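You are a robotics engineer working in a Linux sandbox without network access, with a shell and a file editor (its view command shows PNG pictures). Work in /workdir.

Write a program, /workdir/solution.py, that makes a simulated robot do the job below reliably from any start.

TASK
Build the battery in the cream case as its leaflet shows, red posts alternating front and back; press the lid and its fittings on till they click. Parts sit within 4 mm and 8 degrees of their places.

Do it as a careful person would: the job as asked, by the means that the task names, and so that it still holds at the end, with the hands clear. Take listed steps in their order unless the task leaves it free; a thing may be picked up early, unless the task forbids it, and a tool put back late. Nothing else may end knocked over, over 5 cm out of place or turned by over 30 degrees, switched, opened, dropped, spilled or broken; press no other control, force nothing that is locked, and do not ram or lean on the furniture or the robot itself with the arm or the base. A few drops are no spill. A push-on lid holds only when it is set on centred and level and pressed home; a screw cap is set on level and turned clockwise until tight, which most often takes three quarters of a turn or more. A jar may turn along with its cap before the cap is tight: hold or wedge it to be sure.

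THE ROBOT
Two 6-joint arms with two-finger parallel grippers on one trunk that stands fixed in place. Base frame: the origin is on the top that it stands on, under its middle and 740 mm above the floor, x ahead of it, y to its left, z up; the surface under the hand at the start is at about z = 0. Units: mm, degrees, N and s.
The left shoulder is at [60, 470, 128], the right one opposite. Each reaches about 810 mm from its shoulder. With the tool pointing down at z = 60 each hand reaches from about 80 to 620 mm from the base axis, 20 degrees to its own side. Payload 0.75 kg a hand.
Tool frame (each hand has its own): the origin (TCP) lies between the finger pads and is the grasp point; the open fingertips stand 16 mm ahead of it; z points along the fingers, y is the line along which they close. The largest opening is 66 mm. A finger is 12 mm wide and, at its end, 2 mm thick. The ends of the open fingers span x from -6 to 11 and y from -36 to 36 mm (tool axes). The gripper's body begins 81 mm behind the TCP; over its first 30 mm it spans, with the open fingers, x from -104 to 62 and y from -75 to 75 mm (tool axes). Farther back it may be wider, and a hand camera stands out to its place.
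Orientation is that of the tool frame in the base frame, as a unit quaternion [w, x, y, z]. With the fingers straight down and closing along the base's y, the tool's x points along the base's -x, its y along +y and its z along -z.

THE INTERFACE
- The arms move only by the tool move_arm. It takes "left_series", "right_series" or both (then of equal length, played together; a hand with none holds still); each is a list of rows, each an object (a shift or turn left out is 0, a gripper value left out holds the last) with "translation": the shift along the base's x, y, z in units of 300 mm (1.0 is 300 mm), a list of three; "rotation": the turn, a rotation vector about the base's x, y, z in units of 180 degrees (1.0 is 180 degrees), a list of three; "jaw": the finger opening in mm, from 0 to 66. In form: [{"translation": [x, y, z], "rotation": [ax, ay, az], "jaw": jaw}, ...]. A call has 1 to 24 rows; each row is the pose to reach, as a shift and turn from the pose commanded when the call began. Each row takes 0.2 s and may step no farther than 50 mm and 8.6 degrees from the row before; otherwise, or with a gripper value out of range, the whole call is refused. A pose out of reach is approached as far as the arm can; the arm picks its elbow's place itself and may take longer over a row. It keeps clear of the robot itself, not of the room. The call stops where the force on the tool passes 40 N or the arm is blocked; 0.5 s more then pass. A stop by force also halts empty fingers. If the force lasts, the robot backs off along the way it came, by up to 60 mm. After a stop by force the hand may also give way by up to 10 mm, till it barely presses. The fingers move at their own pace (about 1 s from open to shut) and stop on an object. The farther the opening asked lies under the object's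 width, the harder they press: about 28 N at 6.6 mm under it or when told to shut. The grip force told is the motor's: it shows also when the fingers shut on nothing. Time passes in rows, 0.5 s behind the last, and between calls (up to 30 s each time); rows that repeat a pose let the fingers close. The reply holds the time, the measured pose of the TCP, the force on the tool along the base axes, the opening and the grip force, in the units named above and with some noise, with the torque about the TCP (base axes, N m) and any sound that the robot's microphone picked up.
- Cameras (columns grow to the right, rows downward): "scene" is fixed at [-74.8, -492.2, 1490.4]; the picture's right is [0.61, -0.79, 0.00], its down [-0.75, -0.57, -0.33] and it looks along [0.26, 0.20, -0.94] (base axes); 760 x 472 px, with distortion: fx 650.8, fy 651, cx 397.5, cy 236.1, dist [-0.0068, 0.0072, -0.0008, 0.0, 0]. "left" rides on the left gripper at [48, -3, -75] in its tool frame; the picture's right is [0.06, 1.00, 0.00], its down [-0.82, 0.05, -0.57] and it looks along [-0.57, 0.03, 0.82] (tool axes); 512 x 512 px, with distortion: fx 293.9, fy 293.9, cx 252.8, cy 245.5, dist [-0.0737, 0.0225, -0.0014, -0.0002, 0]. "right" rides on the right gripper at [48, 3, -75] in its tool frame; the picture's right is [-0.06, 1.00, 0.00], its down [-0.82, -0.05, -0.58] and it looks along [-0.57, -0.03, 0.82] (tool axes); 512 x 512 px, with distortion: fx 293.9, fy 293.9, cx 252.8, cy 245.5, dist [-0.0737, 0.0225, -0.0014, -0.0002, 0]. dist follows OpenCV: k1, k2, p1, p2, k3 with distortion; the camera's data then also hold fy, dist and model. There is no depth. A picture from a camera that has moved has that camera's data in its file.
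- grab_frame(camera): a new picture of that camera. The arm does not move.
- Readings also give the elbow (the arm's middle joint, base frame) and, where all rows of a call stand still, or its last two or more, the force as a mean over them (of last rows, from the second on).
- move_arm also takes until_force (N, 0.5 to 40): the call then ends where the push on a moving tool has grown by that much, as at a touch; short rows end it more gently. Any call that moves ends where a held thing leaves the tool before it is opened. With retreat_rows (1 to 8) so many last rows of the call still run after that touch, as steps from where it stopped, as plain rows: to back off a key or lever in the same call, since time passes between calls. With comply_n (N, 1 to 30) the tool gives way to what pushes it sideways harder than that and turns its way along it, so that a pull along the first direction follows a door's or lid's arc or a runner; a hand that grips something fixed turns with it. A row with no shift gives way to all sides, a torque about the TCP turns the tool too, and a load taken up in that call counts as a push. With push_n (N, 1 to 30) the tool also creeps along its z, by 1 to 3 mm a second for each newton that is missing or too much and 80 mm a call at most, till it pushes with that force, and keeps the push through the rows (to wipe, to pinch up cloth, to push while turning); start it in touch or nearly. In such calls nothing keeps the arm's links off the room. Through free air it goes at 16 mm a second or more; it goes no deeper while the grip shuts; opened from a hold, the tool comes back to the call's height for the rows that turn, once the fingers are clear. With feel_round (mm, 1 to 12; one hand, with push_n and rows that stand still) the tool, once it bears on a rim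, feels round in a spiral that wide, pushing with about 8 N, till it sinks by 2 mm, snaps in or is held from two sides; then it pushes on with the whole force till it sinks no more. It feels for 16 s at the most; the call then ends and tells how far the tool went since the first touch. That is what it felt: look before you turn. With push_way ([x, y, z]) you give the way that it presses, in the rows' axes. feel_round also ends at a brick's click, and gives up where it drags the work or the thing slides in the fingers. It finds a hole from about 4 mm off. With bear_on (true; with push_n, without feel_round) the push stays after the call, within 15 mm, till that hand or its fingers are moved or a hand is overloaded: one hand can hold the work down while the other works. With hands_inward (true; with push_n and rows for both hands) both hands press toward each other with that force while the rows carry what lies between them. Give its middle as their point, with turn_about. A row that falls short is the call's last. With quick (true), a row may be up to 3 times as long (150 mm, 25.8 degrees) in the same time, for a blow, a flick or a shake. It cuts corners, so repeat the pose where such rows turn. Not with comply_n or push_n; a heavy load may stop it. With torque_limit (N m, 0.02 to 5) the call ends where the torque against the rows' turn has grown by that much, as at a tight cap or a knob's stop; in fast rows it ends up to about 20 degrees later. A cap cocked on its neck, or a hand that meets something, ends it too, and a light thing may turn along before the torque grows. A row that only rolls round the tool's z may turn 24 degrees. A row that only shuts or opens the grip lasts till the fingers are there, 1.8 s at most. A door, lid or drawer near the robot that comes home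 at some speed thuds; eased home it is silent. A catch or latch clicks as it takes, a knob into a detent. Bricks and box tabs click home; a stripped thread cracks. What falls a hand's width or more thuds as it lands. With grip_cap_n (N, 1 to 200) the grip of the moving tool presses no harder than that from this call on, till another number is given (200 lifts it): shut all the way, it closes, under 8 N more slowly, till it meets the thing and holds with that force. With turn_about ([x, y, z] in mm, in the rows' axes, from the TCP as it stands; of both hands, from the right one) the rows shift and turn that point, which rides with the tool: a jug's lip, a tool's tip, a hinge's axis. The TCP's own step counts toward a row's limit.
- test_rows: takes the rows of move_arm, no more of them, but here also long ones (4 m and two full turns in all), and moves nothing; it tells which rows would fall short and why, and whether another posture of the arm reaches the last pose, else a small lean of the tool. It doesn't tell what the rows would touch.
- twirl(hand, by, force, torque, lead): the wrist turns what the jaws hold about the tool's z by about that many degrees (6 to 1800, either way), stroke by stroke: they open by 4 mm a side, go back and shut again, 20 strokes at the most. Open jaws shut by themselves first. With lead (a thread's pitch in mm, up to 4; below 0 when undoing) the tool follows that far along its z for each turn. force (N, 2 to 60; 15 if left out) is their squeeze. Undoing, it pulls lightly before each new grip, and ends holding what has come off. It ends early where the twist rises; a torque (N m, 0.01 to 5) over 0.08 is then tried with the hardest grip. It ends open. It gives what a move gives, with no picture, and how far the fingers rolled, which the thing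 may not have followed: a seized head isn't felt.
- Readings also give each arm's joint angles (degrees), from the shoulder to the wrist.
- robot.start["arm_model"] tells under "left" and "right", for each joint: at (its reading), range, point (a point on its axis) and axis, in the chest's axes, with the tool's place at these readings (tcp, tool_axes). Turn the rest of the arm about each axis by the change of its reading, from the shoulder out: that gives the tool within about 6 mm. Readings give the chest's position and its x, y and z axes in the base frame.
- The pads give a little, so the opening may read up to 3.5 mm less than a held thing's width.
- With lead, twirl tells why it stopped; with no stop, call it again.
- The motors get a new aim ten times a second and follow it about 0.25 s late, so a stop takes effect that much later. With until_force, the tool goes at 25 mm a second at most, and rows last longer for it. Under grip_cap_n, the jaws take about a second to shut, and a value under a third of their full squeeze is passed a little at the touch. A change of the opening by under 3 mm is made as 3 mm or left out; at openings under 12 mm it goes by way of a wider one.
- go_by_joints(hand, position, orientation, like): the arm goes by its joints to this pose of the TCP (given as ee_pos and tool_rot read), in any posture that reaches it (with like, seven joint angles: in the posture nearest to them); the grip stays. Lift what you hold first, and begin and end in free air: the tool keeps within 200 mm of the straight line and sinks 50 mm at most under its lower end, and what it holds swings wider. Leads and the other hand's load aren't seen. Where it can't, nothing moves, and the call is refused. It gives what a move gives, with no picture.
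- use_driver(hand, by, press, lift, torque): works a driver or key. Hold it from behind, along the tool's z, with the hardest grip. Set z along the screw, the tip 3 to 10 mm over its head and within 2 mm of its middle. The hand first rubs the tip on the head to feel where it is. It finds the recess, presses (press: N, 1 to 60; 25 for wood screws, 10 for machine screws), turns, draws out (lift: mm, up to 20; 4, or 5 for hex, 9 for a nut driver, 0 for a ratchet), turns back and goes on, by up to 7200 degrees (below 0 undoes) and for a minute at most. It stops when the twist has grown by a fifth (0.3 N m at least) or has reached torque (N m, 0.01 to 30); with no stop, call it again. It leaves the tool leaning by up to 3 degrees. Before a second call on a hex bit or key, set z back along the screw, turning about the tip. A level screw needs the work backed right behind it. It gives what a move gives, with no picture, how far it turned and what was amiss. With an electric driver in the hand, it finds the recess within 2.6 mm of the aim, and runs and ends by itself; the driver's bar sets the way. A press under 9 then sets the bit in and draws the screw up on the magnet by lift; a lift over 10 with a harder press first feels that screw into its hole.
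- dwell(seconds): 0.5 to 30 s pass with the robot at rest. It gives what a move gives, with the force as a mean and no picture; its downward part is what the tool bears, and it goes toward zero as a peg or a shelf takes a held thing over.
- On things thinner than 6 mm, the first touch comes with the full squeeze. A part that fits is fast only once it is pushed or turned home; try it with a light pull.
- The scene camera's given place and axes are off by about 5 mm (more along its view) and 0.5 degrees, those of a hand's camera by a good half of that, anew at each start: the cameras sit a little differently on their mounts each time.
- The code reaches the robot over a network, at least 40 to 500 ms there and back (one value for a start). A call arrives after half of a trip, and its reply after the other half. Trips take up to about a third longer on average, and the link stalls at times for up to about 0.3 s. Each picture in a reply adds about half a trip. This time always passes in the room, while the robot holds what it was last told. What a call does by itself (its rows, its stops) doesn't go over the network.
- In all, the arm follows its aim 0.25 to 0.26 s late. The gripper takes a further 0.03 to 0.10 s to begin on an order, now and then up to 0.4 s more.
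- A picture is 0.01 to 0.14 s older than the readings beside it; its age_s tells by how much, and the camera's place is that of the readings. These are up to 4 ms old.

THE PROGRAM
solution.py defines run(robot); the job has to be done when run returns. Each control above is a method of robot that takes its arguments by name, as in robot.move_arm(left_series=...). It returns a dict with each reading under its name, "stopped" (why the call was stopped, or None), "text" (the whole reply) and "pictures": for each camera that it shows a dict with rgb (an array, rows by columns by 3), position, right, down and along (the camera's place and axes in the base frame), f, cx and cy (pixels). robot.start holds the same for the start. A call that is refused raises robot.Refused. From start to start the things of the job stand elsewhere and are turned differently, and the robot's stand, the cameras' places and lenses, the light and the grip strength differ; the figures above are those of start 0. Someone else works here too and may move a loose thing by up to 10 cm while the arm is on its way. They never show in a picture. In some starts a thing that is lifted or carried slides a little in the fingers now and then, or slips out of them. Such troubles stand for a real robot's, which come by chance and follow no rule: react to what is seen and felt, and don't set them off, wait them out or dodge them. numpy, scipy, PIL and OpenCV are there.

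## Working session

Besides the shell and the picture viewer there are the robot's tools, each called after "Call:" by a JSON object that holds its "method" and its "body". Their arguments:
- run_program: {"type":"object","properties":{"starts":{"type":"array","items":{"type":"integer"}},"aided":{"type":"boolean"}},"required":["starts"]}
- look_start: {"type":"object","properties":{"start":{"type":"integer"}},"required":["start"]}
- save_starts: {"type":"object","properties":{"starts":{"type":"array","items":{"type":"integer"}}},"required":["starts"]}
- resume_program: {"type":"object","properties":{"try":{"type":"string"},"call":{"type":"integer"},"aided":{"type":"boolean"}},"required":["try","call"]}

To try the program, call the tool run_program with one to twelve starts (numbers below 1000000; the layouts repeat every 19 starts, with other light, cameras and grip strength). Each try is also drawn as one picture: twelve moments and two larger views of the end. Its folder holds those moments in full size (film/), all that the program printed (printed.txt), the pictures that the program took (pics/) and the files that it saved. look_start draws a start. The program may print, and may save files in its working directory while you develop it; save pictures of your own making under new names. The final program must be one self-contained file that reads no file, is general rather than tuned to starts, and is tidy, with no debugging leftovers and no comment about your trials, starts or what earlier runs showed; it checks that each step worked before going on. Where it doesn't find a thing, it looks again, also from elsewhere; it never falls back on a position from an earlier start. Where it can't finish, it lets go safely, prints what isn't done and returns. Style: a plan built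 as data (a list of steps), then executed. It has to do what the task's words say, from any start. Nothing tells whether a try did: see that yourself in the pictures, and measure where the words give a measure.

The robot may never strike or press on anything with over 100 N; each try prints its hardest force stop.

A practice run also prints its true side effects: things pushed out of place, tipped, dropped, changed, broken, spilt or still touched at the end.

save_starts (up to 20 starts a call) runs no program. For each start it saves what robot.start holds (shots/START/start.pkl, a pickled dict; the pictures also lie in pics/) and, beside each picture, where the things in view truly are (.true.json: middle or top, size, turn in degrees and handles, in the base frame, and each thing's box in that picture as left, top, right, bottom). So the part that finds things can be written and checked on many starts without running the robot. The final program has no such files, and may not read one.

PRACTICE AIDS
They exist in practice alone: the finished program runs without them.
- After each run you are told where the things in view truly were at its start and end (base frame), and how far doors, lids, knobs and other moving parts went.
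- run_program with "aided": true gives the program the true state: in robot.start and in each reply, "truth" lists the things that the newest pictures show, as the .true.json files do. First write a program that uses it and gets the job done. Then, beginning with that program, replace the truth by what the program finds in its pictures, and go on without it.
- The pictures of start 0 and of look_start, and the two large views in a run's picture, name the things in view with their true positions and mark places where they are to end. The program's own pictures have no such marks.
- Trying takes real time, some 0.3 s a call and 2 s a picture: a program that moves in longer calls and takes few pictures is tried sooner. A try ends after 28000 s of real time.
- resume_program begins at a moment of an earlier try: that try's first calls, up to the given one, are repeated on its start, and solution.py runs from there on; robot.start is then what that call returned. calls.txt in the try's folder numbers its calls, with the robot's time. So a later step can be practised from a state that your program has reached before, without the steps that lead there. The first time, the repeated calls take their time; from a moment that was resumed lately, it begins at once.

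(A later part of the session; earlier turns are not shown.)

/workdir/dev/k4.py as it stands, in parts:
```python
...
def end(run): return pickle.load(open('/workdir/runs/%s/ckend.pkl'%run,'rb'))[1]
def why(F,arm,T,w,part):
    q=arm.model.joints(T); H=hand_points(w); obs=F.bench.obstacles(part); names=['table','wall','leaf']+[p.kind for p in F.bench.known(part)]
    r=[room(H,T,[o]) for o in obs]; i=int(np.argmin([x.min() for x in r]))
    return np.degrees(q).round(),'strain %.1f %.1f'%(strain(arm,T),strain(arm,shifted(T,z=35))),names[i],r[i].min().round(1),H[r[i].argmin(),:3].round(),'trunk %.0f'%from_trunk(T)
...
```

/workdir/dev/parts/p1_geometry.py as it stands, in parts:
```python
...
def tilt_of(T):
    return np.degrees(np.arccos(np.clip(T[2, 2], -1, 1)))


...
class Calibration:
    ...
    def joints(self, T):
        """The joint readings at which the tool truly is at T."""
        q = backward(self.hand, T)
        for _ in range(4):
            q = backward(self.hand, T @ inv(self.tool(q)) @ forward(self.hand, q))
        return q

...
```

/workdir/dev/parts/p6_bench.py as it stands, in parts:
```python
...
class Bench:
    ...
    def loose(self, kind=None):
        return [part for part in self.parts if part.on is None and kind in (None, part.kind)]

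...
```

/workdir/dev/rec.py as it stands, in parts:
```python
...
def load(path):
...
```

View /tmp/a.png

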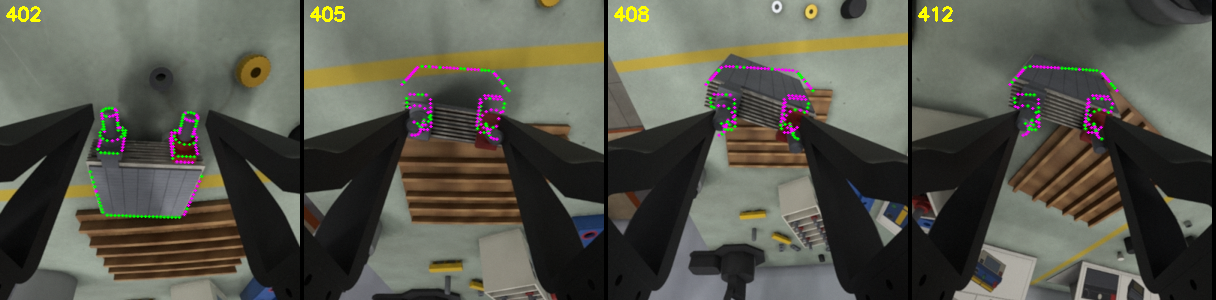

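```bash
cd /workdir/dev; grep "find" ../runs/025_start9/notes.txt | awk '{k=$1" "$4; n[k]++} END{for(k in n) printf "%s:%d; ", k,n[k]; print ""}'; grep "find pack" ../runs/025_start9/notes.txt | awk '$1<290 && ($6>.45 || $5>.5)' | cut -c1-110; grep "find pack" ../runs/025_start9/notes.txt | awk '$1>290 && ($6>.5 || $5>.5)' | cut -c1-110; cat > k5.py <<'E'
from k4 import *
F=end('025_start15'); p=F.bench.loose('pack')[0]; arm=F.bench.left; k=KINDS['pack']
for g in k.spare_grips:
    for h,c in g.holds:
        T=p.T@h
        if arm.model.joints(T)[2]>.6: print(g.width,tilt_of(T).round(),*why(F,arm,T,g.opening+2,p))
print([np.round(b).tolist() for b in F.bench.fixtures[2][0].boxes if b[1][1]>-100 and b[0][1]<300])
print([r['text'][:330] for i,(n,k,r) in enumerate(load('/workdir/runs/025_start6/log.pkl')) if n=='test_rows' and i>570][:1])
n,F=pickle.load(open('/workdir/runs/025_start9/ck00.pkl','rb')); print([p.kind for p in F.bench.parts if p.lost])
E
python3 k5.py | cut -c1-400
```

```text
280 red:20; 208 pack:30; 129 pillar:2; 129 strip:2; File 163,:1; 382 red:5; 129 eye:1; 208 red:19; self.find_lost() :1; self.find(chart, if:1; 129 link:5; 129 pack:33; 482 pack:24; 382 pack:13; 129 red:18; 129 lid:1; File 200,:1; 129 black:1; 554 red:5; 554 pack:24; 280 pack:1; 
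 129  206    find pack 0.67 0.47 983 [228.27 247.73  -0.17   0.39  -0.47 -79.47]
 129  206    find pack 0.67 0.59 1036 [170.86 -50.76  -0.09   0.28  -0.51 -47.3 ]
 129  206    find pack 0.64 0.44 1023 [ 101.87  191.58   -0.46    0.36    0.12 -138.31]
 129  206    find pack 0.56 0.51 1085 [ 448.34  175.87    0.55    0.25    0.31 -173.13]
 129  206    find pack 0.54 0.43 1064 [ 391.68  249.46    4.88    1.    -10.28 -178.51]
 129  206    find pack 0.55 0.41 1018 [183.78 117.51   1.14  -5.77  -5.65 103.47]
 129  206    find pack 0.51 0.43 1064 [ 391.67  249.46    4.87    0.99  -10.29 -178.53]
 129  206    find pack 0.55 0.45 1002 [183.04 118.14   3.97  -6.17  -5.69 102.77]
 129  206    find pack 0.51 0.39 1058 [ 463.55  369.4     9.96  -48.11    4.82 -160.78]
 129  206    find pack 0.52 0.26 1042 [413.09 244.81   9.8  -35.91   7.59 153.09]
 129  206    find pack 0.51 0.25 1036 [408.67 238.73   2.93 -31.37  10.72 136.58]
 208  324    find pack 0.68 0.46 674 [ 102.61  192.44   -0.42    0.7     0.32 -138.54]
 208  324    find pack 0.61 0.46 1012 [182.95 117.85   3.52  -5.76  -5.17 102.57]
 208  324    find pack 0.52 0.46 1059 [ 392.4   249.72    4.94    0.58  -10.38 -178.7 ]
 208  324    find pack 0.52 0.3 1000 [503.59 377.    -9.61   3.57  -2.25 179.21]
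 208  324    find pack 0.59 0.46 1013 [183.57 118.04   3.69  -6.08  -5.54 102.69]
 208  324    find pack 0.58 0.46 1011 [183.62 118.02   3.63  -6.11  -5.59 102.68]
 208  324    find pack 0.46 0.46 1059 [ 392.39  249.72    4.94    0.57  -10.38 -178.71]
 208  324    find pack 0.51 0.52 1025 [ 392.3   249.7     5.18    0.58  -10.35 -178.68]
 208  324    find pack 0.53 0.35 907 [ 469.43  363.33    5.34  -49.56   -0.25 -170.48]
 280  429    find pack 0.61 0.47 1051 [182.9  118.3    3.94  -5.79  -5.51 103.48]
 382  611    find pack 0.39 0.53 62 [262.61 -10.78  -9.65   3.53  -6.52  89.45]
 382  611    find pack 0.44 0.54 77 [262.7  -11.35 -10.35   6.02   3.02 -90.44]
 382  611    find pack 0.62 0.52 307 [ 73.2   40.34  11.96 -19.59  88.79  21.53]
 482  780    find pack 0.36 0.6 634 [ 443.33  171.92    2.86    2.39    1.03 -172.93]
 482  780    find pack 0.55 0.21 698 [342.56 270.6    0.91  -7.23 -27.97  -5.94]
 482  780    find pack 0.41 0.68 30 [481.39 216.6    7.15 -98.91 -47.77 -93.4 ]
 482  780    find pack 0.37 0.56 50 [ 463.31  194.29    7.94  -89.95  -37.86 -105.33]
 554  885    find pack 0.81 0.43 977 [ 75.25  43.52   8.05 -18.6   86.87  21.47]
23 140.0 [-49.  51.  48.  40.  69.  98.] strain 3.0 inf table 20.0 [ -3. -24.  16.] trunk 406
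23 150.0 [-47.  54.  39.  28.  76. 108.] strain inf inf table 20.0 [ -3. -24.  16.] trunk 419
23 150.0 [-46.  55.  37.  28.  77. -71.] strain inf inf table 20.0 [ -3. -24.  16.] trunk 422
23 140.0 [-49.  52.  47.  40.  70. -81.] strain inf inf table 20.0 [ -3. -24.  16.] trunk 409
52 140.0 [ -30.   35.   70.  -34.   46. -124.] strain 0.0 0.2 leaf -32.9 [-18. -75. -85.] trunk 411
52 150.0 [ -32.   40.   58.  -21.   59. -136.] strain 1.1 2.0 leaf -24.5 [ -18.  -75. -100.] trunk 415
52 160.0 [ -34.   48.   40.  -12.   75. -144.] strain inf inf leaf -13.6 [ -18.  -75. -100.] trunk 417
52 160.0 [-34.  50.  36. -12.  77.  35.] strain inf inf leaf -10.6 [  20.   75. -100.] trunk 418
52 150.0 [-32.  41.  56. -20.  60.  43.] strain 1.4 2.6 leaf -24.8 [  20.   75. -100.] trunk 416
52 140.0 [-30.  36.  68. -33.  47.  55.] strain 0.1 0.4 leaf -30.5 [ 20.  75. -85.] trunk 414
[[[488.0, -440.0, 0.0], [734.0, 0.0, 547.0]], [[581.0, 0.0, 0.0], [836.0, 160.0, 589.0]], [[455.0, 160.0, 0.0], [698.0, 420.0, 533.0]]]
["right hand would fall short: row 24 (row 24: the arm would meet the robot's body; short by 5.0 mm and 0.0 degrees; no clear posture reaches the last pose from here; it does with the tool turned by [-7.0, 13.0, -3.0] degrees about the base axes)"]
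['red cap']
```

```bash
cd /workdir; ls dev dev/parts; wc -l dev/parts/*
```

```text
## context 5
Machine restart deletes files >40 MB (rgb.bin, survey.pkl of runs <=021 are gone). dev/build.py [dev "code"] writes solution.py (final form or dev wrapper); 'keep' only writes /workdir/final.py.
Elbow lands +-0.2 deg with any profile; j1/j5 land +-0.06/0.08 with dying dither (.6,-.6,.5,...,0). Reply quaternion is rounded (0.06 deg noise) -> picture q differs by up to .09.
Each click part gives exactly one 'snap'. 019_start14 failure = false 'case lost' + re-find 2 cells off. In-hand link pitch drifts by repeated refine.
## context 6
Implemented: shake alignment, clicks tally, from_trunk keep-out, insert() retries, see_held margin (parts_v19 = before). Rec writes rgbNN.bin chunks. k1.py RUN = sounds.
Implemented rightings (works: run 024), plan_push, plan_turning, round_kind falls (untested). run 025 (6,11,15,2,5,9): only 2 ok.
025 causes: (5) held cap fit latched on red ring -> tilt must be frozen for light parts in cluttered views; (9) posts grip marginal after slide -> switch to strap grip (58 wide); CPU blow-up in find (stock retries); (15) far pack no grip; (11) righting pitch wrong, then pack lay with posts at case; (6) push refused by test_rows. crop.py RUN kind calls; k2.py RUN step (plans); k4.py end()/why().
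dev:
__pycache__
arm.py
build.py
crop.py
dims.py
e1.py
e2.py
e3.py
e4.py
e5.py
ed.py
exp1.py
exp2.py
exp3.py
f1.py
f2.py
f3.py
f4.py
f5.py
f6.py
g1.py
g2.pkl
g2.py
g3.py
g4.py
g5.pkl
g5.py
g6.py
g7.py
g8.py
g9.py
geo.py
gt.py
h1.py
h10.py
h11.py
h12.py
h13.py
h14.py
h15.py
h16.py
h17.py
h2.py
h3.py
h4.py
h5.py
h6.py
h7.py
h8.py
h9.py
i1.py
i2.py
j1.py
j2.py
j3.py
j4.py
j5.py
k1.py
k2.py
k3.py
k4.py
k5.py
kin.py
lab.py
mont.py
parts
parts_v19
rec.py
show.py
st.py
t1.py
t2.py
tr.py
util.py
vis.py
wrap.py
zoom.py

dev/parts:
p1_geometry.py
p2_vision.py
p3_arm.py
p4_shapes.py
p5_planning.py
p6_bench.py
p6a_find.py
p7_hands.py
p8_scout.py
p9_job.py
   205 dev/parts/p1_geometry.py
   277 dev/parts/p2_vision.py
   213 dev/parts/p3_arm.py
    96 dev/parts/p4_shapes.py
   137 dev/parts/p5_planning.py
   123 dev/parts/p6_bench.py
   201 dev/parts/p6a_find.py
   380 dev/parts/p7_hands.py
   208 dev/parts/p8_scout.py
   263 dev/parts/p9_job.py
  2103 total
```

```bash
cd /workdir/dev/parts; cat p5*.py; cat p6_*.py
```

```text
# ---------------------------------------------------------------- grips and the room they need

UPRIGHT = np.eye(4)


class Grip:
    """A way to hold a part: the turns of the hand, the place of the pads' middle, the fingertips' lowest height,
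    the width held and how much wider the fingers open for it. The hand may lean along the part, roll across
    it and slide along it. All this is given for the part as it rests."""

    def __init__(self, yaws, pads, tips, width, extra, lean=40, rolls=(0,), slides=(0,), rest=UPRIGHT):
        self.width, self.opening, self.holds = width, min(width + extra, 66), []
        for lean, roll, slide, yaw in itertools.product(range(-lean, lean + 1, 10), rolls, slides, yaws):
            R = pointing(yaw, lean) @ rx(np.radians(roll))
            reach = (pads[2] - tips - abs(R[2, :2]) @ (5.75, self.opening / 2 + 2)) / -R[2, 2]
            if reach > 2:
                cost = (lean / 20) ** 2 + abs(roll) / 7 + abs(slide) / 15
                self.holds.append((inv(rest) @ pose(R, np.add(pads, (slide, 0, 0)) - R @ (2.7, 0, 16 - reach)), cost))


class Kind:
    """A sort of part: its shape and colours, the turns that leave it alike, how it is held, a red mark that
    tells its ends apart, the poses other than standing in which it may come to rest, the moves that leave it
    looking much alike, and the places where it may be pushed."""

    def __init__(self, shape, colours, turns, grips, spare_grips=(), load=0., mark=None, falls=(), twins=(), flanks=()):
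        self.shape, self.colours, self.turns, self.mark, self.load = shape, colours, turns, mark, load
        self.grips, self.spare_grips, self.falls = list(grips), list(spare_grips), list(falls)
        self.twins, self.flanks = list(twins), flanks
        self.points = shape.edge_points(np.array([0, 0, 1e3]))[::4, :3]
        self.middle = np.array([0, 0, self.points[:, 2].max() / 2])
        self.span = np.linalg.norm(self.points, axis=1).max()
        self.round = len(turns) > 2


def lying(axis, degrees, height, middle):
    """A part turned over, with a point of its upright axis at a height above the table."""
    R = axis(np.radians(degrees))
    return pose(R, (0, 0, height) - R @ (0, 0, middle))


def round_kind(shape, colours, width, height, pads, tips):
    turns, side = range(0, 360, 30), lying(ry, 90, width / 2, height / 2)
    spare = [Grip(turns, (0, 0, pads), pads - 7, width, 9, 50), Grip((0, 180), (pads - height / 2, 0, width / 2), 1.8, width, 13, 50, rest=side)]
    return Kind(shape, colours, turns, [Grip(turns, (0, 0, pads), tips, width, 13)], spare, falls=[side], twins=[lying(ry, 180, height, 0)])


METAL = ('lead', 'dark')
KINDS = {
    'case': Kind(case_shape(), METAL + ('cream', 'blue', 'red'), (0,), [], twins=[place(x) for x in (-28, 28, -56, 56)]),
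    'lid': Kind(lid_shape(), ('blue', 'dark', 'red'), (0,), [Grip((0, 180), (-4, 9, 34.5), 29.5, 26, 12, 20)],
                load=.4, mark=(-70, -POST_Y - 11.5, 27)),
    'pack': Kind(pack_shape(), METAL + ('red', 'cream'), (0,), [Grip((0, 180), (0, 0, 97.5), 91.5, 52, 14, 20)],
                 [Grip((90, 270), (0, 0, 61), 50, 23, 22), Grip((0, 180), (0, 0, 98), 91, 52, 14)], load=1., mark=(0, -POST_Y, 81),
                 falls=[lying(ry, side * tilt, height, 52) for tilt, height in ((90, 13), (79, 24), (58, 38), (30, 51)) for side in (-1, 1)]),
    'strip': Kind(strip_shape(), ('yellow',), (0, 180), [Grip((0, 180), (0, 0, 15.5), 10.5, 18, 13)],
                  [Grip((0, 180), (0, 0, 15), 9, 18, 9, slides=(-25, 0, 25)),
                   Grip((0, 180), (0, 0, 14), 2.5, 21, 9, 20, (-28, 28), (-25, 0, 25))], flanks=[(-39, 0), (39, 0)]),
    'link': Kind(link_shape(), METAL, (0, 180), [Grip((0, 180), (0, 0, 7), 2.5, 17, 13)],
                 [Grip((90, 270), (0, 0, 7), 2.5, 46, 11), Grip((0, 180), (0, 0, 7.5), 2.5, 17, 8, slides=(-14, 0, 14)),
                  Grip((0, 180), (0, 0, 9), 2, 18, 8, 20, (-14, 14), (-14, 0, 14))], flanks=[(-23, 0), (23, 0), (0, -8.5), (0, 8.5)]),
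    'pillar': round_kind(pillar_shape(), METAL, 15, 40, 29, 21),
    'eye': round_kind(eye_shape(), ('green',), 16.6, 20, 13, 9),
    'red cap': round_kind(cap_shape(RED), ('red',), 24, 23, 16, 9),
    'black cap': round_kind(cap_shape(-BRIGHT), METAL, 24, 23, 16, 9),
}

# The gripper's rail, motor, cameras and wrist as boxes in the tool's frame.
HAND_BODY = [((-18, -75, -100), (20, 75, -70)), ((-35, -40, -105), (35, 40, -90)), ((42, -9, -95), (62, 9, -73)),
             ((-112, -25, -140), (-60, 25, -93)), ((-40, -30, -215), (25, 30, -105))]


def hand_points(width):
    """Points on the gripper, each with the room it is to keep."""
    points = []
    for z in (16, 11, 6, 0, -8, -17, -27, -38, -50, -62):
        x0, x1, y0, y1 = (np.interp(-z, -np.array(FINGER)[:, 0], column) for column in np.array(FINGER)[:, 1:].T)
        points += [(x, side * (width / 2 + y), z, np.interp(-z, (-16, 20), (1, 3)))
                   for side in (-1, 1) for x in np.linspace(x0, x1, 3 if z > -20 else 4) for y in (y0, y1)]
    for low, high in HAND_BODY:
        axes = [np.linspace(a, b, int((b - a) / 22) + 2) for a, b in zip(low, high)]
        grid = np.stack(np.meshgrid(*axes), -1).reshape(-1, 3)
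        points += [(*p, 7) for p in grid[((grid == low) | (grid == high)).any(1)]]
    return np.array(points)


OPEN_HAND = hand_points(66)
RAIL = np.array([(x, y, z) for x in (-18, 20) for y in range(-75, 76, 15) for z in (-100, -70)] + [(2.7, -18, 16), (2.7, 18, 16)])


def from_trunk(T):
    """How far the fingers and their rail keep from where the robot surely would not let them go, round its
    shoulders and its mast. Up to 20 mm from there it may refuse too."""
    points = apply(T, RAIL)[:, :2]
    return min(np.hypot(*(points - (x, y)).T).min() - radius for x, y, radius in ((60, -470, 103), (60, 470, 103), (0, 0, 62)))


def room(points, T, obstacles):
    """What is left at each point, moved by T, of the room it is to keep; 20 mm count as plenty."""
    world = apply(T, points[:, :3])
    low, high = world.min(0) - 30, world.max(0) + 30
    left = np.full(len(points), 20.)
    for shape, where, span in obstacles:
        if (where[:3, 3] > low - span).all() and (where[:3, 3] < high + span).all():
            near = np.linalg.norm(world - where[:3, 3], axis=1) < span + 30
            if near.any():
                left[near] = np.minimum(left[near], shape.distance(apply(inv(where), world[near])) - points[near, 3])
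    return left


def strain(arm, T):
    """0 for an easy posture, growing toward the ends of the joints' ranges, and infinite beyond them."""
    q = arm.model.joints(T)
    spare = np.degrees(np.minimum(q - LOWEST, HIGHEST - q))
    if spare.min() < 0 or arm.elbow_room(q) < 5 or apart(arm.model.tool(q), T)[0] > 1:
        return np.inf
    return ((1 - spare / (10, 10, 25, 10, 15, 12)).clip(0) ** 2).sum() * 3


def swing(A, B, point, share):
    """A pose on the way from A to B, on which a point of theirs goes straight."""
    return between(A @ pose(p=point), B @ pose(p=point), share) @ inv(pose(p=point))


def tipped_up(T, share=1.):
    """A fallen pack's pose as it is tipped upright over its lower edge."""
    edge = np.array([-11.5 * np.sign(T[2, 0]), 0, 0])
    R = rz(np.arctan2(-T[0, 1], T[1, 1]))
    return swing(T, pose(R, apply(T, edge) - R @ edge), edge, share)


def backed(T, gap):
    """The pose drawn back from what it grips, as nearly straight up as the fingers' faces allow."""
    way = (0, 0, 1) - T[2, 1] * T[:3, 1]
    return shifted(T, *way * gap / way[2])


# ---------------------------------------------------------------- what lies on the bench

class Part:
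    """A thing of the job: its pose, unless it is lost, and what it is fitted to."""

    def __init__(self, kind):
        self.kind, self.T, self.lost = kind, None, True
        self.on, self.seat = None, None
        self.tried = []

    @property
    def shape(self):
        return KINDS[self.kind].shape

    @property
    def solid(self):
        return self.shape, self.T, KINDS[self.kind].span

    @property
    def middle(self):
        return apply(self.T, KINDS[self.kind].middle)


class Bench:
    """The two arms and all that is known to stand on the bench."""

    def __init__(self, robot, kinds):
        self.left, self.right = Arm(robot, 'left'), Arm(robot, 'right')
        self.parts = [Part(kind) for kind in ['case'] + kinds]
        self.case, self.lid = self.parts[0], self.parts[1 + kinds.index('lid')]
        self.tape, self.spots = np.inf, np.zeros((0, 3))
        self.enclose(place(y=self.right.wall), [(-900, 900, 520)])

    def other(self, arm):
        return self.left if arm is self.right else self.right

    def loose(self, kind=None):
        return [part for part in self.parts if part.on is None and kind in (None, part.kind)]

    def base(self, step):
        return self.lid if step.on == 'lid' else self.case

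    def known(self, but=None):
        return [part for part in self.parts if not part.lost and part is not but]

    def enclose(self, wall, boards):
        """Notes what is fixed: the table, the robot's mast and feet, the wall, and the leaflets, which lean back."""
        table, side, leaflets, lean = Shape(), Shape(), Shape(), np.radians(24)
        table.box(-900, 900, -900, 900, -100, 0)
        table.cylinder(0, 0, 55, 0, 600)
        for x, y, _ in SHOULDER.values():
            table.cylinder(x, y, 100, 0, 20)
            table.cylinder(x, y, 70, 0, 170)
        side.box(-900, 900, -300, 0, 0, 900)
        for y0, y1, x in boards:
            leaflets.box(x * np.cos(lean), x + 200, y0, y1, 0, x * np.sin(lean) + 330)
        self.fixtures = [(table, np.eye(4), 2e3), (side, wall, 2e3), (leaflets, pose(ry(lean)), 2e3)]
        self.right.wall = apply(wall, [(-100, 0, 0), (60, 0, 0)])[:, 1].max()

    def measure(self, chart):
        """Takes from a chart of the whole bench where the mat ends, the tape that bounds this workplace, and bare spots."""
        seen = chart.count(COLOURS, 0) + .01
        mat = cv2.morphologyEx(np.uint8(chart.count(('mat',), 0) / seen > .2), cv2.MORPH_OPEN, np.ones((4, 4)))
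        x, y = chart.floor[0, :, 0], chart.floor[:, 0, 1]
        ends = y[mat.argmax(0)]
        near, far = (np.median(ends[abs(x - at) < 80]) for at in (260, 440))
        slope = np.clip((far - near) / 180, -.08, .08)
        feet = np.maximum(x[-1 - mat[:, ::-1].argmax(1)], 500)
        feet = cv2.morphologyEx(cv2.medianBlur(np.float32(feet), 5), cv2.MORPH_CLOSE, np.ones((91, 1)))
        feet = feet.ravel()[:len(y) // 10 * 10].reshape(-1, 10).min(1) // 6 * 6
        cuts = np.r_[0, np.nonzero(np.diff(feet))[0] + 1, len(feet)]
        self.enclose(place(260, near, 0, np.degrees(slope)), [(y[10 * i], y[10 * j - 1] + 2, feet[i]) for i, j in zip(cuts, cuts[1:])])
        stripe = (chart.count(('yellow',), 0) / seen > .5).mean(1) * (y > 100)
        self.tape = y[stripe.argmax()] if stripe.max() > .15 else np.inf
        mat |= chart.covered([part.solid for part in self.known() if abs(part.T[2, 3]) < 3], 12)
        clear = cv2.distanceTransform(mat, cv2.DIST_L2, 3) * chart.CELL
        self.spots = np.dstack([chart.floor[..., :2], clear])[::8, ::8].reshape(-1, 3)

    def obstacles(self, but=None):
        return self.fixtures + [part.solid for part in self.known(but)]

    def is_taken(self, kind, T, but=None):
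        """Whether a part at T would lie within another."""
        core = apply(T, KINDS[kind].middle + .6 * (KINDS[kind].points - KINDS[kind].middle))
        return any((other.shape.distance(apply(inv(other.T), core)) < 0).mean() > .15 for other in self.known(but))

    def neighbours(self, T, views, but=None):
        """The parts that may hide a thing at T in these views."""
        eyes = np.array([view.T[:3, 3] for view in views])
        rays = (eyes[:, None] + np.linspace(.4, 1, 8)[:, None] * (T[:3, 3] - eyes)[:, None]).reshape(-1, 3)
        return [(other.shape, other.T) for other in self.known(but) if np.linalg.norm((rays - other.T[:3, 3])[:, :2], axis=1).min() < 110]

    def put(self, part, T):
        """Notes a part's pose, and that of all that is fitted to it."""
        part.T, part.lost = twist(untwist(T)), False
        for other in self.parts:
            if other.on is part:
                self.put(other, part.T @ other.seat)

    def lose(self, part):
        part.lost = True
        for other in self.parts:
            if other.on is part:
                self.lose(other)

    def fit(self, part, T, views, mm, good=.5):
        """The part's best pose within about that many millimetres of T."""
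        kind = KINDS[part.kind]
        height, rock = (mm, .7 * mm) if part.kind == 'pack' else (.3, 2) if tilt_of(T) > 20 else (.6, .5)
        world = carried(spread((mm, mm, height), (rock, rock, 1.5 * mm)), pose(T[:3, :3].T, kind.middle))
        free = np.diag([1, 1, 1, 1, 1, not kind.round])
        return locate(views, part.shape, T, free @ world @ free + spread(.01, .01), self.neighbours(T, views, part), good,
                      widths=(6, 4, 3, 2, 1.5, 1, 1)[2 * (mm < 4):])

    def confirm(self, part, views, mm):
        fit = self.fit(part, part.T, views, mm)
        note('confirm', part.kind, round(fit.score, 2), fit.count, tw(inv(part.T) @ fit.T))
        if fit.score < .38:
            self.lose(part)
            raise Trouble('the %s is not where it was' % part.kind)
        self.put(part, fit.T)
```

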